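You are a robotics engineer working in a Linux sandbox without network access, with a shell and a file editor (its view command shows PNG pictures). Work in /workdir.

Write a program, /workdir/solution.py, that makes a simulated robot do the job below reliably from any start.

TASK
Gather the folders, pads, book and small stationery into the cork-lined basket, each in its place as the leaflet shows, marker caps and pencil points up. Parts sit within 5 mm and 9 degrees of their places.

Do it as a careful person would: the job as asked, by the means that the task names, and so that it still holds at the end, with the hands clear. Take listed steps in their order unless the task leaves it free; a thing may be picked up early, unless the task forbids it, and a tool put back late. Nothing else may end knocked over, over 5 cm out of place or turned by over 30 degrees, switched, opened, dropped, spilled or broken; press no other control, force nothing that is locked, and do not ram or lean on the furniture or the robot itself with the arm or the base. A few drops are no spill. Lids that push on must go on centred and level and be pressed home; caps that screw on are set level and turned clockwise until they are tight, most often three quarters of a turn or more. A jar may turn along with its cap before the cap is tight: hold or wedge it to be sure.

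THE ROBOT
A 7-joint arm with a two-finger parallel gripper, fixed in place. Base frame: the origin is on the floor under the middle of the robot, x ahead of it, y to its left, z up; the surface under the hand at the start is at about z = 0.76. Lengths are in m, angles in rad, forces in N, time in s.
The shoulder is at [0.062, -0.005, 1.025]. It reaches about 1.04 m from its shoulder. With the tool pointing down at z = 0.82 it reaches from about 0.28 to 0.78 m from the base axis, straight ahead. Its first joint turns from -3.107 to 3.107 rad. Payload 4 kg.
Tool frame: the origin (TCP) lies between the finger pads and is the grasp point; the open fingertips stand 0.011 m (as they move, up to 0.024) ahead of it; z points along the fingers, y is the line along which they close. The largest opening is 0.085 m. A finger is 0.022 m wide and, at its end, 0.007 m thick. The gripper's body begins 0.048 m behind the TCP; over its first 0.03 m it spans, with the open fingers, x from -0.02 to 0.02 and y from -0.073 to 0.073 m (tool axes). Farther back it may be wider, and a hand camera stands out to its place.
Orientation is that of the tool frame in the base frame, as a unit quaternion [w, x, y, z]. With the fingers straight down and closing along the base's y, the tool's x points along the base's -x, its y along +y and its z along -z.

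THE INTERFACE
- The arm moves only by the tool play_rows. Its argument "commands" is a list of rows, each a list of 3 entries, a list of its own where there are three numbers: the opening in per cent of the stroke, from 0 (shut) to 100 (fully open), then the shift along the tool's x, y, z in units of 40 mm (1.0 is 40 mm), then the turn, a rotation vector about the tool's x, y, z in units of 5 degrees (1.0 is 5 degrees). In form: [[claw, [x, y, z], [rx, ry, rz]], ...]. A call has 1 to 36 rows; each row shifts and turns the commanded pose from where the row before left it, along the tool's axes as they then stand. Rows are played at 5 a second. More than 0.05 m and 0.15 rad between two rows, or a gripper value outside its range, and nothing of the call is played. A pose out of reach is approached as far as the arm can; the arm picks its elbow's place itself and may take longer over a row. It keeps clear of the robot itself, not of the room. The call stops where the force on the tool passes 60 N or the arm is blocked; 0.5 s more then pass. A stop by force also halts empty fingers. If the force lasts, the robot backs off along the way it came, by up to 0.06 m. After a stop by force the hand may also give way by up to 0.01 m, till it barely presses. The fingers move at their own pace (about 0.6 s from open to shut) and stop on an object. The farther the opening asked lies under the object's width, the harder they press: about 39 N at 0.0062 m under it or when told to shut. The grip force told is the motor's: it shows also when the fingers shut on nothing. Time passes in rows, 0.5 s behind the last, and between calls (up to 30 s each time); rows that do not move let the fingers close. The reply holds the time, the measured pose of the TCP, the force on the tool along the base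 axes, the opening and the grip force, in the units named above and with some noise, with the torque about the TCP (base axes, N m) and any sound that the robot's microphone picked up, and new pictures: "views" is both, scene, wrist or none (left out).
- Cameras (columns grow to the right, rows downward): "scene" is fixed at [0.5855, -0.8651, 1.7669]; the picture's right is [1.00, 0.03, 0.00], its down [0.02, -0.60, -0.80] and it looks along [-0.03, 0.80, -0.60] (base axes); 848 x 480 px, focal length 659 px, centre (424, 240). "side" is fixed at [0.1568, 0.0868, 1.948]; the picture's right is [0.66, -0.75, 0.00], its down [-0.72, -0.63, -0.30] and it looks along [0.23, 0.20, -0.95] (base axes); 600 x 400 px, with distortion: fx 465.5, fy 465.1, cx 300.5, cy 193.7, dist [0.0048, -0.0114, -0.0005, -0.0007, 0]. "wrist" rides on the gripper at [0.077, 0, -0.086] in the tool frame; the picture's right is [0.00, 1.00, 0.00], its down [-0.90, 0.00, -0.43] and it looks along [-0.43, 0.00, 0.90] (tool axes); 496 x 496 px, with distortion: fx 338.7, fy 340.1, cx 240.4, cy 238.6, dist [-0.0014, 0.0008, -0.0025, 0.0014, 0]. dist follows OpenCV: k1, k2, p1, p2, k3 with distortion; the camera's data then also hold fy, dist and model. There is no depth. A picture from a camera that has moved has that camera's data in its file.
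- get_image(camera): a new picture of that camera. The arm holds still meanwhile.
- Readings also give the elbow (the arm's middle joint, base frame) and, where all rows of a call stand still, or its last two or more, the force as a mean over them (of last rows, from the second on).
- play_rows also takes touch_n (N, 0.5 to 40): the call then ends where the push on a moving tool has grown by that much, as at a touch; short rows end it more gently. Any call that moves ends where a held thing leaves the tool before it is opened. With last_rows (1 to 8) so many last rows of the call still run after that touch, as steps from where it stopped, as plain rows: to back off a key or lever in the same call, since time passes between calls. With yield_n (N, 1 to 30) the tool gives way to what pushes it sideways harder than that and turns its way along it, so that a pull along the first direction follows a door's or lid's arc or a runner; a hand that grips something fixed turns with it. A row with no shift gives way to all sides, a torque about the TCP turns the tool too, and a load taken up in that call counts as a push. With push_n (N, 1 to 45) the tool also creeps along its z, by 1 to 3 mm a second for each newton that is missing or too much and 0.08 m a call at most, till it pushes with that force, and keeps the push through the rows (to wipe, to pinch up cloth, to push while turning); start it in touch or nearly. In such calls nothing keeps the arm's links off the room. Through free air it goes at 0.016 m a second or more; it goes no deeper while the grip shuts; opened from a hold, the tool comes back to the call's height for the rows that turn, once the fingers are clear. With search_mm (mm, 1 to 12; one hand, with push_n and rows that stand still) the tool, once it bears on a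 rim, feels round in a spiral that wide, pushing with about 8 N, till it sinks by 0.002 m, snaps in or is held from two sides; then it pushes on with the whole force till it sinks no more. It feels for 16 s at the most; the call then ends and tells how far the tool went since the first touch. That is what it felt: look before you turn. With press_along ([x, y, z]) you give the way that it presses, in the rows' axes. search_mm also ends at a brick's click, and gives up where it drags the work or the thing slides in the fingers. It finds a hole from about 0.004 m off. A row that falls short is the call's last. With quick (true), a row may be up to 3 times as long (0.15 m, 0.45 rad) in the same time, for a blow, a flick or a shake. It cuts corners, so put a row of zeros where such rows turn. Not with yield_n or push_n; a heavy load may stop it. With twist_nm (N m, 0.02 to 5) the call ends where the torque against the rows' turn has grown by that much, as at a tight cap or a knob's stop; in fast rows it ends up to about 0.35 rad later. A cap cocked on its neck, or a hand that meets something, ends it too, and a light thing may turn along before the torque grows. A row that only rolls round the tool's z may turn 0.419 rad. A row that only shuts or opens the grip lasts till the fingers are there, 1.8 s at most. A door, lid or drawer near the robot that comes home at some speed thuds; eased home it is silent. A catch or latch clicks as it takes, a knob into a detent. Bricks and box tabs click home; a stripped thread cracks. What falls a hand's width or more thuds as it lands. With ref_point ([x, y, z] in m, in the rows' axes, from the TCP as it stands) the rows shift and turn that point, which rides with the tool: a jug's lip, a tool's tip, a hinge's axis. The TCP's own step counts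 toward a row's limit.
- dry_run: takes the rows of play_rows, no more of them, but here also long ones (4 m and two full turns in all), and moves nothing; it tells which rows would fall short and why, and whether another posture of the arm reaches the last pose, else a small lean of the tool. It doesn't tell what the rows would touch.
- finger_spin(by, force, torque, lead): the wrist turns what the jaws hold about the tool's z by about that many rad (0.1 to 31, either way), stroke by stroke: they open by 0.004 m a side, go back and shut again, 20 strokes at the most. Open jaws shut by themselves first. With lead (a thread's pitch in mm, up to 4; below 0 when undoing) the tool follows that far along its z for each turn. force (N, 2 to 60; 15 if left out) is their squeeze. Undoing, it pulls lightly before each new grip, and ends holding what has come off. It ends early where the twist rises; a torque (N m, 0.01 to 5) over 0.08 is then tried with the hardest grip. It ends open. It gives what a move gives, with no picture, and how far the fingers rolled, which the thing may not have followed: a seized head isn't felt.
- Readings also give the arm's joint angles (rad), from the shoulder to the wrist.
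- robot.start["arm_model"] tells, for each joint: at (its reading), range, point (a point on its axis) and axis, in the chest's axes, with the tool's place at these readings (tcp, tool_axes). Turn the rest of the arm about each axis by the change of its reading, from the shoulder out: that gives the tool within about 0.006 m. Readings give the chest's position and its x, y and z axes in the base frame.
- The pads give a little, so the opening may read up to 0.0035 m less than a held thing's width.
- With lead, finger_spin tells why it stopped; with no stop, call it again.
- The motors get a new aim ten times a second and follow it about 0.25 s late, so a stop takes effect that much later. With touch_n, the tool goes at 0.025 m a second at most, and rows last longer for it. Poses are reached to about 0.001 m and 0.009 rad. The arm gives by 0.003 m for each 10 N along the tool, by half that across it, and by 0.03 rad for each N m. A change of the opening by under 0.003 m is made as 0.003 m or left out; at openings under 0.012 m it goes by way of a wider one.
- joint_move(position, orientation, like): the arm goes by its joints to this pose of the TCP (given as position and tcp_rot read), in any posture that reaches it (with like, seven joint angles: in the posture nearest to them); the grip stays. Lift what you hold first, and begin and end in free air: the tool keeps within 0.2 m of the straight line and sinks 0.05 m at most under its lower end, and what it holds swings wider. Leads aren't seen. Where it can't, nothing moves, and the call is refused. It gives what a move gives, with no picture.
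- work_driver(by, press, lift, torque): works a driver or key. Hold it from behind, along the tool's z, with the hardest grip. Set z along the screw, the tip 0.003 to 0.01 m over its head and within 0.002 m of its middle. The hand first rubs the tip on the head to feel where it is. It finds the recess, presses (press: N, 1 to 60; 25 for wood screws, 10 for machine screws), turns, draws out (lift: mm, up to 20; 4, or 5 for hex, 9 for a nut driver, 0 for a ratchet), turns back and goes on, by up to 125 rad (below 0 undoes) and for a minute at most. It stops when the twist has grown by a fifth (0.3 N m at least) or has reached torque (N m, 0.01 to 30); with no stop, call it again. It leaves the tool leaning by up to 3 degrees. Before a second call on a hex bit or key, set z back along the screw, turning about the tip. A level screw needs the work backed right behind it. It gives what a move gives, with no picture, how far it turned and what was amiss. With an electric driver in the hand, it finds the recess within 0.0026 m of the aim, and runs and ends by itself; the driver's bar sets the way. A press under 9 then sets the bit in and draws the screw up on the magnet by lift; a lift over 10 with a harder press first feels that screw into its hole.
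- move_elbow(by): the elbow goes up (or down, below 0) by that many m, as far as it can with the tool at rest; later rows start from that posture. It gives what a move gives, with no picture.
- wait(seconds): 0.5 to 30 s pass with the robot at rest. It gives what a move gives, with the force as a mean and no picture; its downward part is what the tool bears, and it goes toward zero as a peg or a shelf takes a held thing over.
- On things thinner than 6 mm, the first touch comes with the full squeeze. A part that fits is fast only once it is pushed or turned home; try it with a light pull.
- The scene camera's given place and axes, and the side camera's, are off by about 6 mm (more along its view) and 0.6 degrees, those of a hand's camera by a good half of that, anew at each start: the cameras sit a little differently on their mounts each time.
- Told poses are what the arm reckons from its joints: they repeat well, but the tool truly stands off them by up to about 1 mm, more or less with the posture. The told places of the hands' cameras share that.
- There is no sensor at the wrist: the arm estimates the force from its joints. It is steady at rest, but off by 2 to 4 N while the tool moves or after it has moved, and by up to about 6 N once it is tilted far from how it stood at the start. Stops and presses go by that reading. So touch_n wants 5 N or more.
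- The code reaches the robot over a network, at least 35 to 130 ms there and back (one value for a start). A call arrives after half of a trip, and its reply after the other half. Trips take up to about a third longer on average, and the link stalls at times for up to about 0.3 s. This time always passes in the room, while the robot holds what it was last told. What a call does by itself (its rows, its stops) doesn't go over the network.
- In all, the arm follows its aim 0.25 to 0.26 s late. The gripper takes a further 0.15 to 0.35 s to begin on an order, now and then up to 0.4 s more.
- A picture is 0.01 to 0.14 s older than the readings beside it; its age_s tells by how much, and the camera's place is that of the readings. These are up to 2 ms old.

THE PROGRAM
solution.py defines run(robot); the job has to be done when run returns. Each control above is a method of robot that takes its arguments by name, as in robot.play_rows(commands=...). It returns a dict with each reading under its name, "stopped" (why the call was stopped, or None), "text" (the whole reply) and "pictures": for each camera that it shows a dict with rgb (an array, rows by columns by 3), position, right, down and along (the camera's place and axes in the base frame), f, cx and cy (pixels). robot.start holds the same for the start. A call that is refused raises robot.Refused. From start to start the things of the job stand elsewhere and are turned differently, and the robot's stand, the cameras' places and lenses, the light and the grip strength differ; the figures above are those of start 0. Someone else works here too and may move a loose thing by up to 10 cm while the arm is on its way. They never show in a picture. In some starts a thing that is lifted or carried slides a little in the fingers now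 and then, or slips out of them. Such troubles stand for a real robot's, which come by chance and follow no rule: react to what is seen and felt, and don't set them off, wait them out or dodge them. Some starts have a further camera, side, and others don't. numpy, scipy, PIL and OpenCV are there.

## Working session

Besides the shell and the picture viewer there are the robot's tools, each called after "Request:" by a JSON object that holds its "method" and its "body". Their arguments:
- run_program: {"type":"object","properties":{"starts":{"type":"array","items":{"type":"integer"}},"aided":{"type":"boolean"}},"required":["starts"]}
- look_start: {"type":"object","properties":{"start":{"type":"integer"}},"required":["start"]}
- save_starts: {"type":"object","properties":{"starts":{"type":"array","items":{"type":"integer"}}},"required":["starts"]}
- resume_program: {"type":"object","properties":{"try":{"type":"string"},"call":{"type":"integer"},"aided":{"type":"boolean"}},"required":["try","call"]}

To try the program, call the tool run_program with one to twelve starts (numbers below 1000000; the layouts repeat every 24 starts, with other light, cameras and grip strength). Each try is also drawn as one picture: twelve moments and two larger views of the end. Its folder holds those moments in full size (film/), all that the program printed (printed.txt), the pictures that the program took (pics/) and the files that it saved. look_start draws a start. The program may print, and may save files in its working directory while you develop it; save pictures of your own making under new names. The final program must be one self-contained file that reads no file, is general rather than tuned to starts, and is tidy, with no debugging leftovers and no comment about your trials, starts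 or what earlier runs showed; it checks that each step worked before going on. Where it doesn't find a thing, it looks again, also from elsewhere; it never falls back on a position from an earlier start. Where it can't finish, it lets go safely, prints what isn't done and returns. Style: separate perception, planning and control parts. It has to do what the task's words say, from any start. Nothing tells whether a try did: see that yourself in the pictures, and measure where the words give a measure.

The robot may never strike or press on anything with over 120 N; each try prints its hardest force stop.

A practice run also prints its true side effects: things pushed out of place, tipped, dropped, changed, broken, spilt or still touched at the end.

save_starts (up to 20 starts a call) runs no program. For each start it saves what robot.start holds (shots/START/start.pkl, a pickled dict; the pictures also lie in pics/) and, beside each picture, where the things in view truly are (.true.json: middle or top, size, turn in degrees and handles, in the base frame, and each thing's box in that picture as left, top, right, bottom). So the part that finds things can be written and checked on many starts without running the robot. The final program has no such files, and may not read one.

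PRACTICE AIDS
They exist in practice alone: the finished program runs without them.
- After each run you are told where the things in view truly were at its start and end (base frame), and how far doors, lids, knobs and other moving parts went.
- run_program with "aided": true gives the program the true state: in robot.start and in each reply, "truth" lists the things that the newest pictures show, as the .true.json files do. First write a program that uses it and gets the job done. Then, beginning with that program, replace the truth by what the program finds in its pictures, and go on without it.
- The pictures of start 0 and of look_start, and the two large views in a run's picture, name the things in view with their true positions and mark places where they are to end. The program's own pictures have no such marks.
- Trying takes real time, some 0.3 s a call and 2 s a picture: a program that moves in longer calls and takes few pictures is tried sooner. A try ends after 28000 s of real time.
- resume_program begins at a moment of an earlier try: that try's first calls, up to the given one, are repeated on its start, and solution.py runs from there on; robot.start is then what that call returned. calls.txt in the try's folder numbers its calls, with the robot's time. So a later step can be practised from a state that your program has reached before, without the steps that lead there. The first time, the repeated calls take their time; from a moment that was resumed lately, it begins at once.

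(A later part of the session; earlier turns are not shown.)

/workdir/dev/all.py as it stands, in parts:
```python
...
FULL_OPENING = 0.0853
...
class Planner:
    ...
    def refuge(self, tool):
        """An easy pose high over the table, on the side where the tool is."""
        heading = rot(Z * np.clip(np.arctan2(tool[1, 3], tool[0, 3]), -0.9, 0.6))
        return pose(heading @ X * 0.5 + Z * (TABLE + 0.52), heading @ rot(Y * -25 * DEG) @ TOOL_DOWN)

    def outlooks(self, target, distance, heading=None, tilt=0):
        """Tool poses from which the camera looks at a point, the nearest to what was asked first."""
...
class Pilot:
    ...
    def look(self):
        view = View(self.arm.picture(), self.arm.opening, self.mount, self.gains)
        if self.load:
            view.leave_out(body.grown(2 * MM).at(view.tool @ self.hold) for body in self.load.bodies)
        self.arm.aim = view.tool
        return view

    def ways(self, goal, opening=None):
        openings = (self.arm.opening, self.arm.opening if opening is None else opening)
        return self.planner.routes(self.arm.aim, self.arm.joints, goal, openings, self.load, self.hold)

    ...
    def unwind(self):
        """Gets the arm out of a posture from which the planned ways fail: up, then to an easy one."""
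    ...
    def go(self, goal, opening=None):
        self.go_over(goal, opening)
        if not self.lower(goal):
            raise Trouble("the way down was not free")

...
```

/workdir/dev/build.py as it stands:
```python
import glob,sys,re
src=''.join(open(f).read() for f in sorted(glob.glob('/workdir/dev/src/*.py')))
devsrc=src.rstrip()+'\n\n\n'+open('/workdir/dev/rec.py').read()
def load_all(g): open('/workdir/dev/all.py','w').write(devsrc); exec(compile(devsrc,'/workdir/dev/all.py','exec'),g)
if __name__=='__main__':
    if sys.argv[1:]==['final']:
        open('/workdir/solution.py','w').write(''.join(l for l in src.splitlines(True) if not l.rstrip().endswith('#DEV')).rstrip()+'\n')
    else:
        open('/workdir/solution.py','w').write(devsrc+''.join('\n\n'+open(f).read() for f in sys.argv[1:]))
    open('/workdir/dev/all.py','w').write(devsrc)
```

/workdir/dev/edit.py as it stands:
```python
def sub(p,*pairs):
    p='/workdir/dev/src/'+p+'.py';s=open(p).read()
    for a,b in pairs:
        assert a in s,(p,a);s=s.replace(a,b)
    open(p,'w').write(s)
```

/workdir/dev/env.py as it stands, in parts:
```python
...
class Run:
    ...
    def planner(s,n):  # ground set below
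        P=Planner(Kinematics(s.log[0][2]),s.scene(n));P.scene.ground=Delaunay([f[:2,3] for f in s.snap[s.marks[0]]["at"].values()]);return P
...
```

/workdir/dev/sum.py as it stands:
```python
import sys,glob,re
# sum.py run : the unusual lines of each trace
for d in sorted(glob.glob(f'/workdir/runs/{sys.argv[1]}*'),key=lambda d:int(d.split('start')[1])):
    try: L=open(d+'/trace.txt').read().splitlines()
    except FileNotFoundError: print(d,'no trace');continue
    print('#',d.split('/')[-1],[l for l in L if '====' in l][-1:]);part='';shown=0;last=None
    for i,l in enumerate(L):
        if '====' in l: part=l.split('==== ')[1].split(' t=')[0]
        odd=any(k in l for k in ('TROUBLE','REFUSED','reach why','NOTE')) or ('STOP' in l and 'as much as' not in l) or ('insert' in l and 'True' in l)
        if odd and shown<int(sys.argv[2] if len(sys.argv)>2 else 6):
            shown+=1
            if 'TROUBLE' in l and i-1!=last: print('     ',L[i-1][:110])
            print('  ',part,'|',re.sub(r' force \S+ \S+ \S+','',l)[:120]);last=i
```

```bash
cd /workdir/dev; python3 - <<'E'
from edit import sub
sub('f_control',('''        opening = None if self.load else FULL_OPENING
        if not any(self.ways(self.planner.refuge(self.arm.aim))):
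            self.unwind()
        for tool in itertools.islice(self.planner.outlooks(target, distance, heading, tilt), 6):
            if any(self.ways(tool, opening)):
                self.go(tool, opening)
                return [self.look()]
        return []
''','''        opening = None if self.load else FULL_OPENING
        for unwound in (False, True):
            for tool in itertools.islice(self.planner.outlooks(target, distance, heading, tilt), 6):
                if any(self.ways(tool, opening)):
                    self.go(tool, opening)
                    return [self.look()]
            if unwound or any(self.ways(self.planner.refuge(self.arm.aim))):
                return []
            self.unwind()
'''))
E
cd /workdir; python3 dev/build.py; cd dev; (timeout 500 python3 jit.py 0 2 8 10 > j1.txt 2>&1 &) ; timeout 500 python3 jit.py 1 3 9; sleep 20; cat j1.txt
```

```text
1 52s DETOUR yellow stapler 9.9 (g4.0 t2.4 s3.5) 23s; yellow stapler 3.5 (g1.8 t0.0 s1.7)
3 29s DETOUR battery pack 7.2 (g4.6 t0.9 s1.7) 3s; battery pack 1.2 (g0.3 t0.4 s0.4); yellow stapler 12.9 (g5.7 t2.1 s5.1)
9 33s 
0 28s 
2 27s 
8 28s 
10 29s 
```

Request:
{"method": "run_program", "body": {"starts": [55,58,53,72,73,74,75,76,78,80,81,83], "aided": true}}

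```text
start 55: the program ran to its end; ended at 1658 s after 666 calls; force stops 0; side effects: none; picture: runs/017_start55/film.png
truly, at the start (base frame, m): manila folder middle [0.539, 0.407, 0.878], turned -14.0 degrees; payroll folder middle [0.549, 0.447, 0.878], turned -14.0 degrees; steno pad middle [0.606, 0.343, 0.872], turned -14.0 degrees; steno pad middle [0.44, 0.341, 0.872], turned -14.0 degrees; spiral notebook middle [0.596, 0.302, 0.862], turned -14.0 degrees; spiral notebook middle [0.45, 0.382, 0.862], turned -14.0 degrees; paperback book middle [0.566, 0.267, 0.852], turned -14.0 degrees; battery pack middle [0.421, 0.303, 0.82], turned -14.0 degrees; pencil middle [0.522, -0.272, 0.779], turned -90.0 degrees; pencil middle [0.522, -0.352, 0.779], turned -90.0 degrees; flip chart marker middle [0.522, -0.313, 0.783], turned -90.0 degrees; flip chart marker middle [0.522, -0.393, 0.783], turned -90.0 degrees; flip chart marker middle [0.522, -0.233, 0.783], turned -90.0 degrees; stapler middle [0.313, -0.112, 0.774], turned 122.0 degrees; stapler middle [0.313, 0.156, 0.774], turned -177.0 degrees; wall charger middle [0.386, -0.314, 0.79], turned 130.0 degrees
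truly, at the end (base frame, m): manila folder middle [0.602, 0.018, 0.88], turned -90.0 degrees; payroll folder middle [0.577, 0.02, 0.88], turned -90.0 degrees; steno pad middle [0.551, 0.097, 0.875], turned -90.0 degrees; steno pad middle [0.552, -0.063, 0.875], turned -90.0 degrees; spiral notebook middle [0.525, 0.098, 0.865], turned -90.0 degrees; spiral notebook middle [0.525, -0.063, 0.865], turned -90.0 degrees; paperback book middle [0.494, 0.117, 0.86], turned -90.0 degrees; battery pack middle [0.492, 0.008, 0.843], turned -89.0 degrees; pencil middle [0.492, -0.078, 0.86], turned -21.0 degrees; pencil middle [0.491, -0.119, 0.86], turned -28.0 degrees; flip chart marker middle [0.454, -0.049, 0.846], turned -16.0 degrees; flip chart marker middle [0.454, -0.086, 0.846], turned -15.0 degrees; flip chart marker middle [0.455, -0.124, 0.846], turned 0.0 degrees; stapler middle [0.447, 0.13, 0.821], turned -90.0 degrees; stapler middle [0.449, 0.029, 0.821], turned -89.0 degrees; wall charger middle [0.405, 0.156, 0.83], turned -89.0 degrees

start 58: the program ran to its end; ended at 1154 s after 488 calls; force stops 0; side effects: none; picture: runs/017_start58/film.png
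truly, at the start (base frame, m): manila folder middle [0.589, 0.397, 0.878], turned -6.0 degrees; payroll folder middle [0.593, 0.438, 0.878], turned -6.0 degrees; steno pad middle [0.664, 0.343, 0.872], turned -6.0 degrees; steno pad middle [0.5, 0.318, 0.872], turned -6.0 degrees; spiral notebook middle [0.659, 0.301, 0.862], turned -6.0 degrees; spiral notebook middle [0.504, 0.36, 0.862], turned -6.0 degrees; paperback book middle [0.635, 0.262, 0.852], turned -6.0 degrees; battery pack middle [0.486, 0.277, 0.82], turned -6.0 degrees; pencil middle [0.497, -0.257, 0.779], turned -105.0 degrees; pencil middle [0.477, -0.335, 0.779], turned -105.0 degrees; flip chart marker middle [0.487, -0.297, 0.783], turned -105.0 degrees; flip chart marker middle [0.467, -0.374, 0.783], turned -105.0 degrees; flip chart marker middle [0.507, -0.219, 0.783], turned -105.0 degrees; stapler middle [0.346, -0.221, 0.774], turned 162.0 degrees; stapler middle [0.308, -0.04, 0.774], turned 158.0 degrees; wall charger middle [0.314, 0.236, 0.79], turned 156.0 degrees
truly, at the end (base frame, m): manila folder middle [0.603, 0.019, 0.88], turned -90.0 degrees; payroll folder middle [0.579, 0.02, 0.88], turned -90.0 degrees; steno pad middle [0.551, 0.1, 0.875], turned -90.0 degrees; steno pad middle [0.552, -0.057, 0.875], turned -90.0 degrees; spiral notebook middle [0.526, 0.1, 0.865], turned -90.0 degrees; spiral notebook middle [0.525, -0.058, 0.865], turned -90.0 degrees; paperback book middle [0.492, 0.117, 0.86], turned -90.0 degrees; battery pack middle [0.494, 0.008, 0.843], turned -90.0 degrees; pencil middle [0.491, -0.08, 0.86], turned -33.0 degrees; pencil middle [0.491, -0.119, 0.86], turned -29.0 degrees; flip chart marker middle [0.454, -0.047, 0.846], turned -17.0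 degrees; flip chart marker middle [0.454, -0.084, 0.846], turned -1.0 degrees; flip chart marker middle [0.454, -0.121, 0.846], turned -2.0 degrees; stapler middle [0.447, 0.129, 0.821], turned -90.0 degrees; stapler middle [0.449, 0.028, 0.821], turned -90.0 degrees; wall charger middle [0.405, 0.156, 0.83], turned 90.0 degrees

start 53: the program ran to its end; ended at 4056 s after 2096 calls; force stops 0; side effects: tidy black notebook on the floor; picture: runs/017_start53/film.png
truly, at the start (base frame, m): manila folder middle [0.511, 0.256, 0.878], turned -1.0 degrees; payroll folder middle [0.511, 0.298, 0.878], turned -1.0 degrees; steno pad middle [0.59, 0.209, 0.872], turned -1.0 degrees; steno pad middle [0.429, 0.169, 0.872], turned -1.0 degrees; spiral notebook middle [0.589, 0.167, 0.862], turned -1.0 degrees; spiral notebook middle [0.43, 0.211, 0.862], turned -1.0 degrees; paperback book middle [0.568, 0.125, 0.852], turned -1.0 degrees; battery pack middle [0.418, 0.128, 0.82], turned -1.0 degrees; pencil middle [0.535, -0.445, 0.779], turned -90.0 degrees; pencil middle [0.534, -0.525, 0.779], turned -90.0 degrees; flip chart marker middle [0.535, -0.486, 0.783], turned -90.0 degrees; flip chart marker middle [0.534, -0.566, 0.783], turned -90.0 degrees; flip chart marker middle [0.535, -0.406, 0.783], turned -90.0 degrees; stapler middle [0.308, -0.229, 0.774], turned -177.0 degrees; stapler middle [0.292, 0.071, 0.774], turned 80.0 degrees; wall charger middle [0.29, -0.505, 0.79], turned -43.0 degrees
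truly, at the end (base frame, m): manila folder middle [0.604, -0.131, 0.88], turned -90.0 degrees; payroll folder middle [0.579, -0.132, 0.88], turned -90.0 degrees; steno pad middle [0.553, -0.05, 0.875], turned -90.0 degrees; steno pad middle [0.553, -0.211, 0.875], turned -90.0 degrees; spiral notebook middle [0.525, -0.052, 0.865], turned -90.0 degrees; spiral notebook middle [-0.081, -0.426, 0.004], turned 124.0 degrees; paperback book middle [0.493, -0.035, 0.86], turned -90.0 degrees; battery pack middle [0.418, 0.128, 0.82], turned -1.0 degrees; pencil middle [0.493, -0.228, 0.86], turned -45.0 degrees; pencil middle [0.491, -0.268, 0.86], turned -59.0 degrees; flip chart marker middle [0.454, -0.198, 0.846], turned -54.0 degrees; flip chart marker middle [0.454, -0.236, 0.846], turned -34.0 degrees; flip chart marker middle [0.454, -0.271, 0.846], turned -15.0 degrees; stapler middle [0.448, -0.021, 0.821], turned -90.0 degrees; stapler middle [0.447, -0.122, 0.821], turned -90.0 degrees; wall charger middle [0.405, 0.004, 0.83], turned 90.0 degrees
Not done: the black notebook (it was not found).
Not done: the battery pack (there is no way to take it).

start 72: the program ran to its end; ended at 1501 s after 638 calls; force stops 0; side effects: none; picture: runs/017_start72/film.png
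truly, at the start (base frame, m): manila folder middle [0.132, 0.612, 0.878], turned 41.0 degrees; payroll folder middle [0.105, 0.644, 0.878], turned 41.0 degrees; steno pad middle [0.222, 0.63, 0.872], turned 41.0 degrees; steno pad middle [0.129, 0.493, 0.872], turned 41.0 degrees; spiral notebook middle [0.25, 0.598, 0.862], turned 41.0 degrees; spiral notebook middle [0.101, 0.525, 0.862], turned 41.0 degrees; paperback book middle [0.262, 0.553, 0.852], turned 41.0 degrees; battery pack middle [0.149, 0.455, 0.82], turned 41.0 degrees; pencil middle [0.667, 0.14, 0.779], turned -44.0 degrees; pencil middle [0.725, 0.085, 0.779], turned -44.0 degrees; flip chart marker middle [0.696, 0.112, 0.783], turned -44.0 degrees; flip chart marker middle [0.754, 0.056, 0.783], turned -44.0 degrees; flip chart marker middle [0.639, 0.168, 0.783], turned -44.0 degrees; stapler middle [0.348, 0.142, 0.774], turned -174.0 degrees; stapler middle [0.164, 0.324, 0.774], turned 23.0 degrees; wall charger middle [0.431, 0.102, 0.79], turned 33.0 degrees
truly, at the end (base frame, m): manila folder middle [0.517, 0.407, 0.88], turned -45.0 degrees; payroll folder middle [0.502, 0.388, 0.88], turned -45.0 degrees; steno pad middle [0.425, 0.427, 0.875], turned -45.0 degrees; steno pad middle [0.541, 0.313, 0.875], turned -45.0 degrees; spiral notebook middle [0.408, 0.406, 0.865], turned -45.0 degrees; spiral notebook middle [0.518, 0.293, 0.865], turned -45.0 degrees; paperback book middle [0.369, 0.397, 0.86], turned -45.0 degrees; battery pack middle [0.449, 0.32, 0.843], turned -44.0 degrees; pencil middle [0.509, 0.258, 0.86], turned -8.0 degrees; pencil middle [0.537, 0.229, 0.86], turned -29.0 degrees; flip chart marker middle [0.461, 0.252, 0.846], turned -82.0 degrees;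 flip chart marker middle [0.488, 0.225, 0.846], turned 4.0 degrees; flip chart marker middle [0.514, 0.199, 0.846], turned 15.0 degrees; stapler middle [0.332, 0.371, 0.821], turned -45.0 degrees; stapler middle [0.402, 0.303, 0.821], turned -45.0 degrees; wall charger middle [0.283, 0.36, 0.83], turned -45.0 degrees

start 73: the program ran to its end; ended at 1771 s after 725 calls; force stops 0; side effects: none; picture: runs/017_start73/film.png
truly, at the start (base frame, m): manila folder middle [0.528, 0.376, 0.878], turned -23.0 degrees; payroll folder middle [0.545, 0.415, 0.878], turned -23.0 degrees; steno pad middle [0.584, 0.303, 0.872], turned -23.0 degrees; steno pad middle [0.421, 0.326, 0.872], turned -23.0 degrees; spiral notebook middle [0.568, 0.264, 0.862], turned -23.0 degrees; spiral notebook middle [0.437, 0.365, 0.862], turned -23.0 degrees; paperback book middle [0.533, 0.234, 0.852], turned -23.0 degrees; battery pack middle [0.395, 0.292, 0.82], turned -23.0 degrees; pencil middle [0.491, -0.322, 0.779], turned -76.0 degrees; pencil middle [0.511, -0.4, 0.779], turned -76.0 degrees; flip chart marker middle [0.501, -0.362, 0.783], turned -76.0 degrees; flip chart marker middle [0.521, -0.439, 0.783], turned -76.0 degrees; flip chart marker middle [0.481, -0.284, 0.783], turned -76.0 degrees; stapler middle [0.302, -0.144, 0.774], turned -148.0 degrees; stapler middle [0.328, 0.042, 0.774], turned -102.0 degrees; wall charger middle [0.285, -0.283, 0.79], turned 24.0 degrees
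truly, at the end (base frame, m): manila folder middle [0.603, -0.031, 0.88], turned -90.0 degrees; payroll folder middle [0.578, -0.032, 0.88], turned -90.0 degrees; steno pad middle [0.551, 0.05, 0.875], turned -90.0 degrees; steno pad middle [0.553, -0.113, 0.875], turned -90.0 degrees; spiral notebook middle [0.525, 0.047, 0.865], turned -90.0 degrees; spiral notebook middle [0.526, -0.108, 0.865], turned -91.0 degrees; paperback book middle [0.494, 0.066, 0.86], turned -90.0 degrees; battery pack middle [0.494, -0.043, 0.843], turned -90.0 degrees; pencil middle [0.492, -0.129, 0.86], turned -22.0 degrees; pencil middle [0.492, -0.169, 0.86], turned -22.0 degrees; flip chart marker middle [0.454, -0.1, 0.846], turned -15.0 degrees; flip chart marker middle [0.454, -0.135, 0.846], turned -15.0 degrees; flip chart marker middle [0.455, -0.172, 0.846], turned -15.0 degrees; stapler middle [0.448, 0.077, 0.821], turned -89.0 degrees; stapler middle [0.449, -0.025, 0.821], turned -90.0 degrees; wall charger middle [0.404, 0.107, 0.83], turned 90.0 degrees

start 74: the program ran to its end; ended at 1545 s after 612 calls; force stops 0; side effects: none; picture: runs/017_start74/film.png
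truly, at the start (base frame, m): manila folder middle [0.164, 0.581, 0.878], turned 53.0 degrees; payroll folder middle [0.13, 0.607, 0.878], turned 53.0 degrees; steno pad middle [0.249, 0.617, 0.872], turned 53.0 degrees; steno pad middle [0.185, 0.464, 0.872], turned 53.0 degrees; spiral notebook middle [0.282, 0.591, 0.862], turned 53.0 degrees; spiral notebook middle [0.152, 0.49, 0.862], turned 53.0 degrees; paperback book middle [0.303, 0.55, 0.852], turned 53.0 degrees; battery pack middle [0.212, 0.431, 0.82], turned 53.0 degrees; pencil middle [0.672, 0.127, 0.779], turned -46.0 degrees; pencil middle [0.728, 0.07, 0.779], turned -46.0 degrees; flip chart marker middle [0.7, 0.098, 0.783], turned -46.0 degrees; flip chart marker middle [0.756, 0.041, 0.783], turned -46.0 degrees; flip chart marker middle [0.644, 0.155, 0.783], turned -46.0 degrees; stapler middle [0.396, 0.098, 0.774], turned 158.0 degrees; stapler middle [0.249, 0.249, 0.774], turned -106.0 degrees; wall charger middle [0.79, -0.027, 0.79], turned -13.0 degrees
truly, at the end (base frame, m): manila folder middle [0.519, 0.404, 0.88], turned -45.0 degrees; payroll folder middle [0.502, 0.387, 0.88], turned -45.0 degrees; steno pad middle [0.428, 0.425, 0.875], turned -45.0 degrees; steno pad middle [0.539, 0.312, 0.875], turned -45.0 degrees; spiral notebook middle [0.405, 0.407, 0.865], turned -45.0 degrees; spiral notebook middle [0.52, 0.293, 0.865], turned -45.0 degrees; paperback book middle [0.372, 0.398, 0.86], turned -45.0 degrees; battery pack middle [0.45, 0.32, 0.843], turned -46.0 degrees; pencil middle [0.509, 0.257, 0.86], turned 18.0 degrees; pencil middle [0.538, 0.229, 0.86], turned -15.0 degrees; flip chart marker middle [0.462, 0.251, 0.846], turned -84.0 degrees; flip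 chart marker middle [0.488, 0.227, 0.846], turned 4.0 degrees; flip chart marker middle [0.514, 0.199, 0.846], turned 30.0 degrees; stapler middle [0.33, 0.373, 0.821], turned -45.0 degrees; stapler middle [0.402, 0.304, 0.821], turned -45.0 degrees; wall charger middle [0.284, 0.359, 0.83], turned -45.0 degrees

start 75: the program ran to its end; ended at 2010 s after 822 calls; force stops 0; side effects: none; picture: runs/017_start75/film.png
truly, at the start (base frame, m): manila folder middle [0.269, 0.634, 0.878], turned 53.0 degrees; payroll folder middle [0.235, 0.659, 0.878], turned 53.0 degrees; steno pad middle [0.353, 0.671, 0.872], turned 53.0 degrees; steno pad middle [0.291, 0.517, 0.872], turned 53.0 degrees; spiral notebook middle [0.387, 0.645, 0.862], turned 53.0 degrees; spiral notebook middle [0.258, 0.542, 0.862], turned 53.0 degrees; paperback book middle [0.408, 0.605, 0.852], turned 53.0 degrees; battery pack middle [0.319, 0.484, 0.82], turned 53.0 degrees; pencil middle [0.7, 0.095, 0.779], turned -42.0 degrees; pencil middle [0.76, 0.042, 0.779], turned -42.0 degrees; flip chart marker middle [0.731, 0.068, 0.783], turned -42.0 degrees; flip chart marker middle [0.79, 0.014, 0.783], turned -42.0 degrees; flip chart marker middle [0.671, 0.121, 0.783], turned -42.0 degrees; stapler middle [0.442, 0.061, 0.774], turned 65.0 degrees; stapler middle [0.341, 0.205, 0.774], turned -32.0 degrees; wall charger middle [0.698, -0.163, 0.79], turned 3.0 degrees
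truly, at the end (base frame, m): manila folder middle [0.554, 0.37, 0.88], turned -45.0 degrees; payroll folder middle [0.536, 0.352, 0.88], turned -45.0 degrees; steno pad middle [0.462, 0.389, 0.875], turned -45.0 degrees; steno pad middle [0.576, 0.277, 0.875], turned -45.0 degrees; spiral notebook middle [0.442, 0.371, 0.865], turned -45.0 degrees; spiral notebook middle [0.553, 0.26, 0.865], turned -45.0 degrees; paperback book middle [0.409, 0.36, 0.86], turned -45.0 degrees; battery pack middle [0.485, 0.285, 0.843], turned -45.0 degrees; pencil middle [0.544, 0.223, 0.86], turned -13.0 degrees; pencil middle [0.573, 0.195, 0.861], turned -14.0 degrees; flip chart marker middle [0.497, 0.216, 0.846], turned 34.0 degrees; flip chart marker middle [0.523, 0.19, 0.846], turned -19.0 degrees; flip chart marker middle [0.549, 0.165, 0.846], turned 15.0 degrees; stapler middle [0.367, 0.336, 0.821], turned -45.0 degrees; stapler middle [0.438, 0.268, 0.821], turned -45.0 degrees; wall charger middle [0.318, 0.326, 0.83], turned 135.0 degrees

start 76: the program ran to its end; ended at 1330 s after 577 calls; force stops 0; side effects: none; picture: runs/017_start76/film.png
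truly, at the start (base frame, m): manila folder middle [0.51, 0.337, 0.878], turned -2.0 degrees; payroll folder middle [0.512, 0.379, 0.878], turned -2.0 degrees; steno pad middle [0.588, 0.288, 0.872], turned -2.0 degrees; steno pad middle [0.426, 0.253, 0.872], turned -2.0 degrees; spiral notebook middle [0.586, 0.246, 0.862], turned -2.0 degrees; spiral notebook middle [0.428, 0.295, 0.862], turned -2.0 degrees; paperback book middle [0.565, 0.205, 0.852], turned -2.0 degrees; battery pack middle [0.415, 0.211, 0.82], turned -2.0 degrees; pencil middle [0.514, -0.317, 0.779], turned -89.0 degrees; pencil middle [0.515, -0.397, 0.779], turned -89.0 degrees; flip chart marker middle [0.515, -0.358, 0.783], turned -89.0 degrees; flip chart marker middle [0.516, -0.438, 0.783], turned -89.0 degrees; flip chart marker middle [0.513, -0.278, 0.783], turned -89.0 degrees; stapler middle [0.306, -0.163, 0.774], turned -103.0 degrees; stapler middle [0.319, 0.089, 0.774], turned 43.0 degrees; wall charger middle [0.373, -0.273, 0.79], turned -58.0 degrees
truly, at the end (base frame, m): manila folder middle [0.603, -0.03, 0.88], turned -90.0 degrees; payroll folder middle [0.579, -0.03, 0.88], turned -90.0 degrees; steno pad middle [0.553, 0.05, 0.875], turned -90.0 degrees; steno pad middle [0.551, -0.109, 0.875], turned -90.0 degrees; spiral notebook middle [0.525, 0.052, 0.865], turned -90.0 degrees; spiral notebook middle [0.525, -0.109, 0.865], turned -90.0 degrees; paperback book middle [0.493, 0.068, 0.86], turned -90.0 degrees; battery pack middle [0.493, -0.042, 0.843], turned -91.0 degrees; pencil middle [0.493, -0.129, 0.86], turned -36.0 degrees; pencil middle [0.492, -0.168, 0.86], turned -33.0 degrees; flip chart marker middle [0.454, -0.097, 0.846], turned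 -16.0 degrees; flip chart marker middle [0.454, -0.133, 0.846], turned -15.0 degrees; flip chart marker middle [0.455, -0.17, 0.846], turned -17.0 degrees; stapler middle [0.447, 0.079, 0.821], turned -90.0 degrees; stapler middle [0.449, -0.02, 0.821], turned -90.0 degrees; wall charger middle [0.405, 0.105, 0.83], turned -90.0 degrees

start 78: the program ran to its end; ended at 132 s after 49 calls; force stops 0; side effects: none; picture: runs/017_start78/film.png
truly, at the start (base frame, m): manila folder middle [0.215, 0.572, 0.878], turned 34.0 degrees; payroll folder middle [0.191, 0.607, 0.878], turned 34.0 degrees; steno pad middle [0.307, 0.579, 0.872], turned 34.0 degrees; steno pad middle [0.198, 0.454, 0.872], turned 34.0 degrees; spiral notebook middle [0.33, 0.544, 0.862], turned 34.0 degrees; spiral notebook middle [0.175, 0.489, 0.862], turned 34.0 degrees; paperback book middle [0.337, 0.499, 0.852], turned 34.0 degrees; battery pack middle [0.213, 0.414, 0.82], turned 34.0 degrees; pencil middle [0.667, 0.103, 0.779], turned -48.0 degrees; pencil middle [0.721, 0.044, 0.779], turned -48.0 degrees; flip chart marker middle [0.694, 0.073, 0.783], turned -48.0 degrees; flip chart marker middle [0.748, 0.014, 0.783], turned -48.0 degrees; flip chart marker middle [0.64, 0.132, 0.783], turned -48.0 degrees; stapler middle [0.467, 0.054, 0.774], turned -16.0 degrees; stapler middle [0.278, 0.233, 0.774], turned -132.0 degrees; wall charger middle [0.629, -0.111, 0.79], turned -74.0 degrees
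truly, at the end (base frame, m): manila folder middle [0.215, 0.572, 0.878], turned 34.0 degrees; payroll folder middle [0.191, 0.607, 0.878], turned 34.0 degrees; steno pad middle [0.307, 0.579, 0.872], turned 34.0 degrees; steno pad middle [0.198, 0.454, 0.872], turned 34.0 degrees; spiral notebook middle [0.33, 0.544, 0.862], turned 34.0 degrees; spiral notebook middle [0.175, 0.489, 0.862], turned 34.0 degrees; paperback book middle [0.337, 0.499, 0.852], turned 34.0 degrees; battery pack middle [0.213, 0.414, 0.82], turned 34.0 degrees; pencil middle [0.667, 0.103, 0.779], turned -48.0 degrees; pencil middle [0.721, 0.044, 0.779], turned -48.0 degrees; flip chart marker middle [0.694, 0.073, 0.783], turned -48.0 degrees; flip chart marker middle [0.748, 0.014, 0.783], turned -48.0 degrees; flip chart marker middle [0.64, 0.132, 0.783], turned -48.0 degrees; stapler middle [0.467, 0.054, 0.774], turned -16.0 degrees; stapler middle [0.278, 0.233, 0.774], turned -132.0 degrees; wall charger middle [0.629, -0.111, 0.79], turned -74.0 degrees
Stopped: the basket was not found.
Not done: the manila folder (its turn did not come).
Not done: the payroll folder (its turn did not come).
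Not done: the blue steno pad (its turn did not come).
Not done: the yellow steno pad (its turn did not come).
Not done: the black notebook (its turn did not come).
Not done: the red notebook (its turn did not come).
Not done: the battery pack (its turn did not come).
Not done: the book (its turn did not come).
Not done: the left pencil (its turn did not come).
Not done: the right pencil (its turn did not come).
Not done: the red marker (its turn did not come).
Not done: the green marker (its turn did not come).
Not done: the blue marker (its turn did not come).
Not done: the yellow stapler (its turn did not come).
Not done: the red stapler (its turn did not come).
Not done: the teal charger (its turn did not come).
Not done: the grey charger (its turn did not come).
Not done: the glue stick (its turn did not come).
Not done: the pink cube (its turn did not come).
Not done: the staple box (its turn did not come).

start 80: the program ran to its end; ended at 1438 s after 591 calls; force stops 0; side effects: none; picture: runs/017_start80/film.png
truly, at the start (base frame, m): manila folder middle [0.21, 0.66, 0.878], turned 42.0 degrees; payroll folder middle [0.182, 0.691, 0.878], turned 42.0 degrees; steno pad middle [0.3, 0.68, 0.872], turned 42.0 degrees; steno pad middle [0.21, 0.541, 0.872], turned 42.0 degrees; spiral notebook middle [0.328, 0.649, 0.862], turned 42.0 degrees; spiral notebook middle [0.182, 0.572, 0.862], turned 42.0 degrees; paperback book middle [0.342, 0.605, 0.852], turned 42.0 degrees; battery pack middle [0.231, 0.503, 0.82], turned 42.0 degrees; pencil middle [0.672, 0.14, 0.779], turned -55.0 degrees; pencil middle [0.719, 0.074, 0.779], turned -55.0 degrees; flip chart marker middle [0.696, 0.106, 0.783], turned -55.0 degrees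; flip chart marker middle [0.742, 0.041, 0.783], turned -55.0 degrees; flip chart marker middle [0.65, 0.171, 0.783], turned -55.0 degrees; stapler middle [0.445, 0.15, 0.774], turned 116.0 degrees; stapler middle [0.234, 0.34, 0.774], turned -92.0 degrees; wall charger middle [0.61, -0.045, 0.79], turned 151.0 degrees
truly, at the end (base frame, m): manila folder middle [0.555, 0.44, 0.88], turned -45.0 degrees; payroll folder middle [0.536, 0.423, 0.88], turned -45.0 degrees; steno pad middle [0.46, 0.461, 0.875], turned -45.0 degrees; steno pad middle [0.574, 0.349, 0.875], turned -45.0 degrees; spiral notebook middle [0.445, 0.441, 0.865], turned -45.0 degrees; spiral notebook middle [0.554, 0.331, 0.865], turned -45.0 degrees; paperback book middle [0.409, 0.432, 0.86], turned -45.0 degrees; battery pack middle [0.484, 0.354, 0.843], turned -45.0 degrees; pencil middle [0.545, 0.294, 0.86], turned -15.0 degrees; pencil middle [0.572, 0.264, 0.86], turned -15.0 degrees; flip chart marker middle [0.495, 0.287, 0.846], turned -83.0 degrees; flip chart marker middle [0.522, 0.261, 0.846], turned 0.0 degrees; flip chart marker middle [0.549, 0.234, 0.846], turned 13.0 degrees; stapler middle [0.367, 0.407, 0.821], turned -45.0 degrees; stapler middle [0.437, 0.339, 0.821], turned -45.0 degrees; wall charger middle [0.319, 0.395, 0.83], turned -45.0 degrees

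start 81: the program ran to its end; ended at 1514 s after 620 calls; force stops 0; side effects: none; picture: runs/017_start81/film.png
truly, at the start (base frame, m): manila folder middle [0.169, 0.637, 0.878], turned 44.0 degrees; payroll folder middle [0.14, 0.667, 0.878], turned 44.0 degrees; steno pad middle [0.259, 0.659, 0.872], turned 44.0 degrees; steno pad middle [0.172, 0.518, 0.872], turned 44.0 degrees; spiral notebook middle [0.288, 0.629, 0.862], turned 44.0 degrees; spiral notebook middle [0.143, 0.549, 0.862], turned 44.0 degrees; paperback book middle [0.302, 0.585, 0.852], turned 44.0 degrees; battery pack middle [0.194, 0.481, 0.82], turned 44.0 degrees; pencil middle [0.669, 0.215, 0.779], turned -45.0 degrees; pencil middle [0.725, 0.159, 0.779], turned -45.0 degrees; flip chart marker middle [0.698, 0.186, 0.783], turned -45.0 degrees; flip chart marker middle [0.754, 0.13, 0.783], turned -45.0 degrees; flip chart marker middle [0.641, 0.243, 0.783], turned -45.0 degrees; stapler middle [0.543, 0.146, 0.774], turned 143.0 degrees; stapler middle [0.278, 0.322, 0.774], turned -67.0 degrees; wall charger middle [0.828, 0.093, 0.79], turned -179.0 degrees
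truly, at the end (base frame, m): manila folder middle [0.519, 0.476, 0.88], turned -45.0 degrees; payroll folder middle [0.499, 0.458, 0.88], turned -45.0 degrees; steno pad middle [0.427, 0.495, 0.875], turned -45.0 degrees; steno pad middle [0.54, 0.384, 0.875], turned -45.0 degrees; spiral notebook middle [0.408, 0.475, 0.865], turned -45.0 degrees; spiral notebook middle [0.522, 0.363, 0.865], turned -45.0 degrees; paperback book middle [0.372, 0.466, 0.86], turned -45.0 degrees; battery pack middle [0.45, 0.39, 0.843], turned -46.0 degrees; pencil middle [0.509, 0.328, 0.86], turned 14.0 degrees; pencil middle [0.539, 0.3, 0.86], turned 7.0 degrees; flip chart marker middle [0.461, 0.323, 0.846], turned -76.0 degrees; flip chart marker middle [0.487, 0.298, 0.846], turned 49.0 degrees; flip chart marker middle [0.513, 0.272, 0.846], turned 30.0 degrees; stapler middle [0.332, 0.442, 0.821], turned -45.0 degrees; stapler middle [0.402, 0.374, 0.821], turned -45.0 degrees; wall charger middle [0.283, 0.431, 0.83], turned 135.0 degrees

start 83: the program ran to its end; ended at 1353 s after 573 calls; force stops 0; side effects: none; picture: runs/017_start83/film.png
truly, at the start (base frame, m): manila folder middle [0.52, 0.443, 0.878], turned -6.0 degrees; payroll folder middle [0.525, 0.485, 0.878], turned -6.0 degrees; steno pad middle [0.595, 0.389, 0.872], turned -6.0 degrees; steno pad middle [0.431, 0.365, 0.872], turned -6.0 degrees; spiral notebook middle [0.59, 0.347, 0.862], turned -6.0 degrees; spiral notebook middle [0.436, 0.407, 0.862], turned -6.0 degrees; paperback book middle [0.565, 0.308, 0.852], turned -6.0 degrees; battery pack middle [0.416, 0.325, 0.82], turned -6.0 degrees; pencil middle [0.527, -0.233, 0.779], turned -93.0 degrees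; pencil middle [0.523, -0.313, 0.779], turned -93.0 degrees; flip chart marker middle [0.525, -0.274, 0.783], turned -93.0 degrees; flip chart marker middle [0.521, -0.354, 0.783], turned -93.0 degrees; flip chart marker middle [0.529, -0.194, 0.783], turned -93.0 degrees; stapler middle [0.316, -0.018, 0.774], turned 110.0 degrees; stapler middle [0.305, 0.261, 0.774], turned -87.0 degrees; wall charger middle [0.37, -0.236, 0.79], turned 136.0 degrees
truly, at the end (base frame, m): manila folder middle [0.603, 0.069, 0.88], turned -90.0 degrees; payroll folder middle [0.578, 0.071, 0.88], turned -90.0 degrees; steno pad middle [0.553, 0.149, 0.875], turned -90.0 degrees; steno pad middle [0.552, -0.011, 0.875], turned -90.0 degrees; spiral notebook middle [0.526, 0.148, 0.865], turned -90.0 degrees; spiral notebook middle [0.526, -0.01, 0.865], turned -90.0 degrees; paperback book middle [0.494, 0.166, 0.86], turned -90.0 degrees; battery pack middle [0.494, 0.058, 0.843], turned -90.0 degrees; pencil middle [0.492, -0.028, 0.86], turned -30.0 degrees; pencil middle [0.494, -0.064, 0.861], turned -13.0 degrees; flip chart marker middle [0.455, 0.0, 0.846], turned -17.0 degrees; flip chart marker middle [0.454, -0.037, 0.846], turned -1.0 degrees; flip chart marker middle [0.455, -0.074, 0.846], turned 0.0 degrees; stapler middle [0.447, 0.179, 0.821], turned -90.0 degrees; stapler middle [0.449, 0.08, 0.821], turned -90.0 degrees; wall charger middle [0.405, 0.204, 0.83], turned 91.0 degrees
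```

```bash
cd /workdir; python3 dev/sum.py 017 | cut -c1-220 | head -90; cat runs/017_start78/trace.txt | cut -c1-220
```

```text
# 017_start53 ['2094 ==== end t=4050 wall 4399 cpu 352']
   black notebook |  121 STOP call joint_move why the held thing left the tool; the commanded pose is now the measured o
   black notebook |  121 TROUBLE why it slipped from the fingers
       122 ==== black notebook t=274 wall 287 cpu 20
   black notebook |  124 TROUBLE why the arm fell short of its path
       137 black notebook sup 0.00 n 0 d -221.2 -462.6 -760.7 r -0.1 -0.1 81.2
   black notebook |  137 TROUBLE why it was not found
       158 ==== battery pack t=342 wall 352 cpu 23
   battery pack |  158 TROUBLE why there is no way to take it
       164 battery pack sup 0.63 n 58 d -0.0 0.5 0.0 r 0.3 0.0 0.0
   battery pack |  164 TROUBLE why there is no way to take it
# 017_start55 [' 664 ==== end t=1652 wall 1569 cpu 67']
   manila folder |   70 NOTE nudge part manila folder met False at -3.0
   manila folder |   85 NOTE nudge part manila folder met False at -2.8
   manila folder |  100 NOTE nudge part manila folder met False at -2.9
   manila folder |  115 NOTE nudge part manila folder met False at -2.9
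   manila folder |  118 TROUBLE why it does not stay upright
       122 track sup 0.27 n 98 d 0.0 -0.0 0.0 r 0.6 0.0 0.2
   payroll folder |  123 TROUBLE why it is not where it was
# 017_start58 [' 486 ==== end t=1150 wall 1138 cpu 55']
   green marker |  298 insert aside 0.0 -0.0 0.0 sunk 36.1 of 38.2 stopped True
# 017_start72 [' 636 ==== end t=1496 wall 1464 cpu 68']
   manila folder |   46 insert aside 0.0 0.0 0.0 sunk 40.7 of 48.2 stopped True
   black notebook |  116 STOP call play_rows why stopped in row 10: the held thing left the tool; the commanded pose is
   black notebook |  116 TROUBLE why it slipped from the fingers
   blue marker |  354 insert aside 0.0 0.0 0.0 sunk -5.5 of 36.2 stopped True
   blue marker |  357 insert aside 0.0 -2.0 0.0 sunk -5.2 of 36.2 stopped True
   blue marker |  360 insert aside -0.0 2.0 0.0 sunk -5.6 of 36.2 stopped True
# 017_start73 [' 723 ==== end t=1767 wall 1802 cpu 97']
   yellow steno pad |  165 NOTE nudge part yellow steno pad met False at -2.8
   yellow steno pad |  181 NOTE nudge part yellow steno pad met False at -3.1
   yellow steno pad |  197 NOTE nudge part yellow steno pad met False at -2.9
   yellow steno pad |  213 NOTE nudge part yellow steno pad met False at -2.8
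   yellow steno pad |  216 TROUBLE why it does not stay upright
   left pencil |  323 NOTE basket doubted
# 017_start74 [' 609 ==== end t=1537 wall 1417 cpu 58']
   yellow steno pad |  125 NOTE nudge part yellow steno pad met False at -1.0
   black notebook |  169 NOTE nudge part black notebook met True at -1.2
   black notebook |  186 NOTE nudge part black notebook met True at -1.1
   black notebook |  203 NOTE nudge part black notebook met False at -1.4
   red notebook |  248 NOTE nudge part red notebook met False at -1.2
# 017_start75 [' 820 ==== end t=2004 wall 1847 cpu 89']
   payroll folder |   86 NOTE nudge part payroll folder met False at -0.9
   payroll folder |  101 NOTE nudge part payroll folder met False at -0.8
   payroll folder |  116 NOTE nudge part payroll folder met False at -0.8
   payroll folder |  131 NOTE nudge part payroll folder met False at -0.7
   payroll folder |  134 TROUBLE why it does not stay upright
   blue steno pad |  165 NOTE nudge part payroll folder met False at -0.6
# 017_start76 [' 575 ==== end t=1325 wall 1277 cpu 59']
   yellow steno pad |  136 NOTE nudge part yellow steno pad met True at 0.6
   black notebook |  182 NOTE nudge part blue steno pad met True at 0.5
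   review |  559 NOTE nudge part left pencil met False at -0.8
# 017_start78 []
# 017_start80 [' 589 ==== end t=1433 wall 1400 cpu 58']
    |   17 REFUSED why it found no way there; nothing moved
   blue steno pad |   97 NOTE nudge part blue steno pad met True at 0.7
   blue steno pad |  114 NOTE nudge part blue steno pad met False at 0.6
   black notebook |  177 NOTE nudge part black notebook met True at 0.6
   black notebook |  194 NOTE nudge part black notebook met True at 0.7
   red notebook |  239 NOTE nudge part red notebook met True at 0.4
# 017_start81 [' 617 ==== end t=1508 wall 1475 cpu 71']
    |    1 NOTE unwind
   blue steno pad |  107 NOTE nudge part blue steno pad met True at 0.8
   yellow steno pad |  152 NOTE nudge part yellow steno pad met True at 0.5
   review |  552 NOTE nudge part right pencil met False at -4.1
   review |  568 NOTE nudge part right pencil met False at -0.4
   review |  584 NOTE nudge part right pencil met True at 0.2
# 017_start83 [' 570 ==== end t=1345 wall 1380 cpu 70']
   battery pack |  176 REFUSED why it found no way there; nothing moved
   book |  199 STOP call play_rows why stopped in row 9: the held thing left the tool; the commanded pose is 
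   book |  199 TROUBLE why it slipped from the fingers
   red stapler |  395 insert aside 0.0 0.0 0.0 sunk -6.0 of -0.1 stopped True
   red stapler |  398 insert aside 0.0 -2.0 0.0 sunk -8.8 of -0.1 stopped True
   red stapler |  401 insert aside -0.0 2.0 0.0 sunk -5.9 of -0.1 stopped True
  13 calibrate sup 0.63 n 3589 mount 4.1 -1.8 2.9 6.8 1.2 -16.1
  28 calibrate sup 0.61 n 3528 mount 4.8 -0.3 -1.0 3.6 -1.7 6.1
  42 calibrate sup 0.63 n 3658 mount 5.1 1.1 -2.7 4.9 -0.3 -4.1
```

```bash
cd /workdir; cat dev/src/d1_views.py dev/src/d2_fits.py
```

```text
# ======================================================================================
# Perception: pictures, outlines and fits
# ======================================================================================


class View:
    """One picture of the wrist camera, with what the hand hides in it."""

    def __init__(self, picture, opening, mount_error=np.eye(4), gains=(1, 1, 1)):
        axes = np.array([picture["right"], picture["down"], picture["along"]]).T
        self.told = pose(picture["position"], Rotation.from_matrix(axes).as_matrix())
        self.tool = self.told @ inverse(CAMERA_MOUNT)
        self.focal = np.array([picture["f"], picture.get("fy", picture["f"])])
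        self.centre = np.array([picture["cx"], picture["cy"]])
        self.distortion = np.array(picture.get("dist", np.zeros(5)), float)
        self.raw = np.asarray(picture["rgb"], np.float32)
        self.opening = opening
        self.adjust(mount_error, gains)

    def adjust(self, mount_error, gains):
        """Takes in what is known of the camera's mount and of its colour cast."""
        self.frame = self.told @ mount_error
        self.eye = self.frame[:3, 3]
        self.rgb = self.raw * np.float32(gains)
        self.maps = {}
        self.free = np.zeros(self.raw.shape[:2], np.uint8)
        self.free[3:-3, 3:-3] = 1
        self.leave_out(box.at(self.tool) for box in hand_boxes(self.opening)[:13])

    def leave_out(self, boxes):
        """Disregards these boxes and what lies behind them."""
        for box in boxes:
            corners = self.project(box.grown(1.2 * MM).corners())
            cv2.fillConvexPoly(self.free, cv2.convexHull(np.round(corners).astype(np.int32)), 0)

    def project(self, points):
        """Pixels of points; those behind the camera fall far outside."""
        local = carry(inverse(self.frame), points)
        depth = np.maximum(local[..., 2], 0.1 * np.hypot(local[..., 0], local[..., 1]) + 1e-9)
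        x, y = local[..., 0] / depth, local[..., 1] / depth
        square = x * x + y * y
        k1, k2, p1, p2 = np.multiply.outer(self.distortion[:4], square < 2)
        gain = 1 + square * (k1 + square * k2)
        bent = np.stack([x * gain + 2 * p1 * x * y + p2 * (square + 2 * x * x),
                         y * gain + 2 * p2 * x * y + p1 * (square + 2 * y * y)], axis=-1)
        return bent * self.focal + self.centre

    def rays(self, pixels):
        """Rays of pixels in the camera's frame, at unit depth."""
        matrix = np.array([[self.focal[0], 0, self.centre[0]], [0, self.focal[1], self.centre[1]], [0, 0, 1]])
        flat = cv2.undistortPoints(np.reshape(pixels, (-1, 1, 2)).astype(float), matrix, self.distortion)
        return np.c_[flat.reshape(-1, 2), np.ones(len(flat))]

    def sample(self, image, pixels, smooth=cv2.INTER_LINEAR):
        """An image's values at pixels (an array of rows of them); zero outside."""
        pixels = np.asarray(pixels, np.float32)
        return cv2.remap(image, pixels[..., 0], pixels[..., 1], smooth)

    def shows(self, pixels):
        return self.sample(self.free, pixels[None], cv2.INTER_NEAREST)[0] > 0

    def likeness(self, colour):
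        """How well each pixel agrees with a colour, from 0 to 1."""
        if colour == RELIEF and colour not in self.maps:
            light = np.log(cv2.GaussianBlur(self.rgb, (0, 0), 0.8).sum(2) + 40)
            self.maps[colour] = np.clip((light - cv2.GaussianBlur(light, (0, 0), 10)) / 0.15, -1, 1)
        if colour not in self.maps:
            if "hsv" not in self.maps:
                self.maps["hsv"] = cv2.cvtColor(cv2.GaussianBlur(self.rgb, (0, 0), 0.7) / 255, cv2.COLOR_RGB2HSV)
            self.maps[colour] = COLOURS[colour].likeness(self.maps["hsv"]).astype(np.float32)
        return self.maps[colour]


@dataclass
class Sighting:
    """Edges of a shape as one view shows them: for each point, the line that it must lie on."""

    view: View
    points: np.ndarray
    lines: np.ndarray
    weights: np.ndarray
    expected: int

    def misses(self, frame, camera=None):
        """How far, in pixels, the points lie off their lines when the shape is at that pose."""
        local = carry(inverse(self.view.frame if camera is None else camera) @ frame, self.points)
        return self.view.focal[0] * np.sum(self.lines * local, axis=1) / local[:, 2]


def visible_outline(view, shape, frame, hiders):
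    eye = carry(inverse(frame), view.eye)
    spacing = np.clip(5 * np.linalg.norm(eye - Z * 0.05) / view.focal[0], 2 * MM, 6 * MM)
    outline = shape.outline(eye, spacing)
    seen = outline.at(frame)
    pixels = view.project(seen.points)
    share = np.linalg.norm(view.project(seen.points + spacing * seen.tangents) - pixels, axis=1) / 3.5
    keep = view.shows(pixels) & (np.diff(np.floor(np.r_[0, np.cumsum(np.minimum(share, 1))] + 0.5)) > 0)
    for box in hiders:
        keep &= ~box.blocks(view.eye, seen.points + 1 * MM * seen.normals)
    return outline.only(keep)


def find_edges(view, shape, frame, reach, hiders=(), leniency=0.0):
    """Searches across the shape's outline, up to so many pixels, for where the picture has its edges.

    The leniency is what an edge counts that has not the expected colour inside.
    """
    outline = visible_outline(view, shape, frame, hiders)
    if len(outline.points) < 3:
        return Sighting(view, np.zeros((0, 3)), np.zeros((0, 3)), np.zeros(0), 0)
    seen = outline.at(frame)
    pixels = view.project(seen.points)
    along = unit(view.project(seen.points + 1e-4 * seen.tangents) - pixels)
    across = np.c_[along[:, 1], -along[:, 0]]
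    across *= np.sign(np.sum((view.project(seen.points + 1e-4 * seen.normals) - pixels) * across, axis=1))[:, None]

    steps = np.arange(-np.ceil(reach) - 3, np.ceil(reach) + 3.01, 0.5)
    track = pixels[:, None] + across[:, None] * steps[:, None]
    profile = np.mean([view.sample(view.rgb, track + k * along[:, None], cv2.INTER_CUBIC) for k in (-1, 0, 1)], axis=0)
    fall = profile[:, 4:-6] - profile[:, 6:-4]
    change = np.linalg.norm(fall, axis=2)
    fitting = np.ones((len(pixels), len(steps) - 12))
    for colour in set(outline.colours):
        rows = outline.colours == colour
        if colour == RELIEF:
            change[rows] = np.maximum(fall[rows].sum(2), 0) / np.sqrt(3)
        else:
            like = view.sample(view.likeness(colour), track[rows])
            inside = np.maximum(np.maximum(like[:, 1:-11], like[:, 3:-9]), like[:, 5:-7])
            fitting[rows] = np.maximum(inside, leniency) * (1 - 0.7 * np.minimum(like[:, 9:-3], like[:, 11:-1]))
    before, here, after = change[:, :-2], change[:, 1:-1], change[:, 2:]
    offsets = steps[6:-6] + 0.25 * (before - after) / np.minimum(before - 2 * here + after, -1e-6)
    clear = view.sample(view.free, track[:, 6:-6], cv2.INTER_NEAREST) > 0
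    merit = ((here >= before) & (here > after) & (here > 5) & clear) * fitting * here / (here + 10)
    best = np.arange(len(pixels)), np.argmax(merit * np.exp(-0.4 * (steps[6:-6] / reach) ** 2), axis=1)
    good = merit[best] > 0.1
    if not good.any():
        return Sighting(view, np.zeros((0, 3)), np.zeros((0, 3)), np.zeros(0), len(good))
    found = (pixels + across * offsets[best][:, None])[good]
    lines = np.cross(view.rays(found), view.rays(found + along[good]))
    lines /= np.linalg.norm(lines[:, :2], axis=1, keepdims=True)
    return Sighting(view, outline.points[good], lines, np.minimum(2 * merit[best][good], 1), len(good))


@dataclass
class Fit:
    frame: np.ndarray
    support: float  # the share of the outline in sight that lies on edges of the picture
    count: int  # how many points of the outline were in sight

    def holds(self, support=0.55, count=15):
        return self.support >= support and self.count >= count

    def merit(self):
        return self.support * min(1, self.count / 40)


def solve_robustly(misses, weights, freedom, tolerance, step):
    """Gauss-Newton on pixel misses, against a prior of zero with the given spreads."""
    freedom = np.asarray(freedom, float)
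    weights = weights * min(1, 60 / max(weights.sum(), 1)) / 0.5**2
    for round_ in range(6):
        now = misses(step)
        slopes = np.array([misses(step + 1e-6 * axis) - now for axis in np.eye(len(step))]).T / 1e-6
        trust = weights / (1 + (now / (tolerance * max(1, 3 - round_))) ** 2) ** 2
        normal = slopes.T @ (slopes * trust[:, None]) + np.diag(freedom**-2)
        step = step - np.linalg.solve(normal, slopes.T @ (trust * now) + step / freedom**2)
    return step


def fit_shape(shape, guess, views, freedom, hiders=(), reaches=(8, 4, 2), pivot=np.eye(4), leniency=0.0):
    """Moves a shape from its guessed pose until its outline lies on the edges of the views.

    The freedom gives the spreads of shift and turn along the axes of the pivot, a pose in the shape's frame.
    """
    frame, back = guess, inverse(pivot)
    for reach in reaches:
        sightings = [find_edges(view, shape, frame, reach, hiders, leniency) for view in views]
        offset = back @ inverse(guess) @ frame @ pivot
        start = np.r_[offset[:3, 3], rotvec(offset)]

        def misses(step):
            return np.concatenate([s.misses(guess @ pivot @ twist(step) @ back) for s in sightings])

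        weights = np.concatenate([s.weights for s in sightings])
        step = solve_robustly(misses, weights, freedom, max(0.7, reach / 4), start)
        frame = guess @ pivot @ twist(step) @ back
    count = sum(s.expected for s in sightings)
    return Fit(frame, np.sum(weights * np.exp(-0.5 * (misses(step) / 1.0) ** 2)) / max(count, 1), count)


def scan(views, marks, centre, reach, yaws, step=3 * MM, keep=3):
    """The best upright poses, within reach of a centre, for marks: (colour, weight, points in the thing's frame)."""
    radius = max(np.linalg.norm(points[:, :2], axis=1).max() for _, _, points in marks)
    cells, border = int(reach / step), int(radius / step) + 2
    ticks = np.arange(-cells - border, cells + border + 1) * step
    grid = np.stack(np.meshgrid(centre[0] + ticks, centre[1] + ticks, indexing="ij"), axis=-1)
    layers = {}

    def layer(colour, level):
        if (colour, level) not in layers:
            points = np.dstack([grid, np.full(grid.shape[:2], centre[2] + level * 4 * MM)])
            total, seen = 0, 0
            for view in views:
                pixels = view.project(points)
                free = view.sample(view.free, pixels, cv2.INTER_NEAREST).astype(np.float32)
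                total, seen = total + free * view.sample(view.likeness(colour), pixels), seen + free
            layers[colour, level] = total / (seen + 0.3)
        return layers[colour, level]

    size = 2 * cells + 1
    scores = np.zeros((len(yaws), size, size), np.float32)
    for score, yaw in zip(scores, yaws):
        for colour, weight, points in marks:
            places = np.round(points @ rot(Z * yaw).T / [step, step, 4 * MM]).astype(int) + [border, border, 0]
            part = np.zeros_like(score)
            for i, j, level in places:
                part += layer(colour, level)[i:i + size, j:j + size]
            score += weight / len(points) * part
    best = []
    for _ in range(keep):
        k, i, j = np.unravel_index(np.argmax(scores), scores.shape)
        best.append((float(scores[k, i, j]), upright(*grid[i + border, j + border], centre[2], yaws[k])))
        alike = np.abs(wrap(np.asarray(yaws) - yaws[k])) < 30 * DEG
        scores[alike, max(0, i - 4):i + 5, max(0, j - 4):j + 5] = -np.inf
    return best
```

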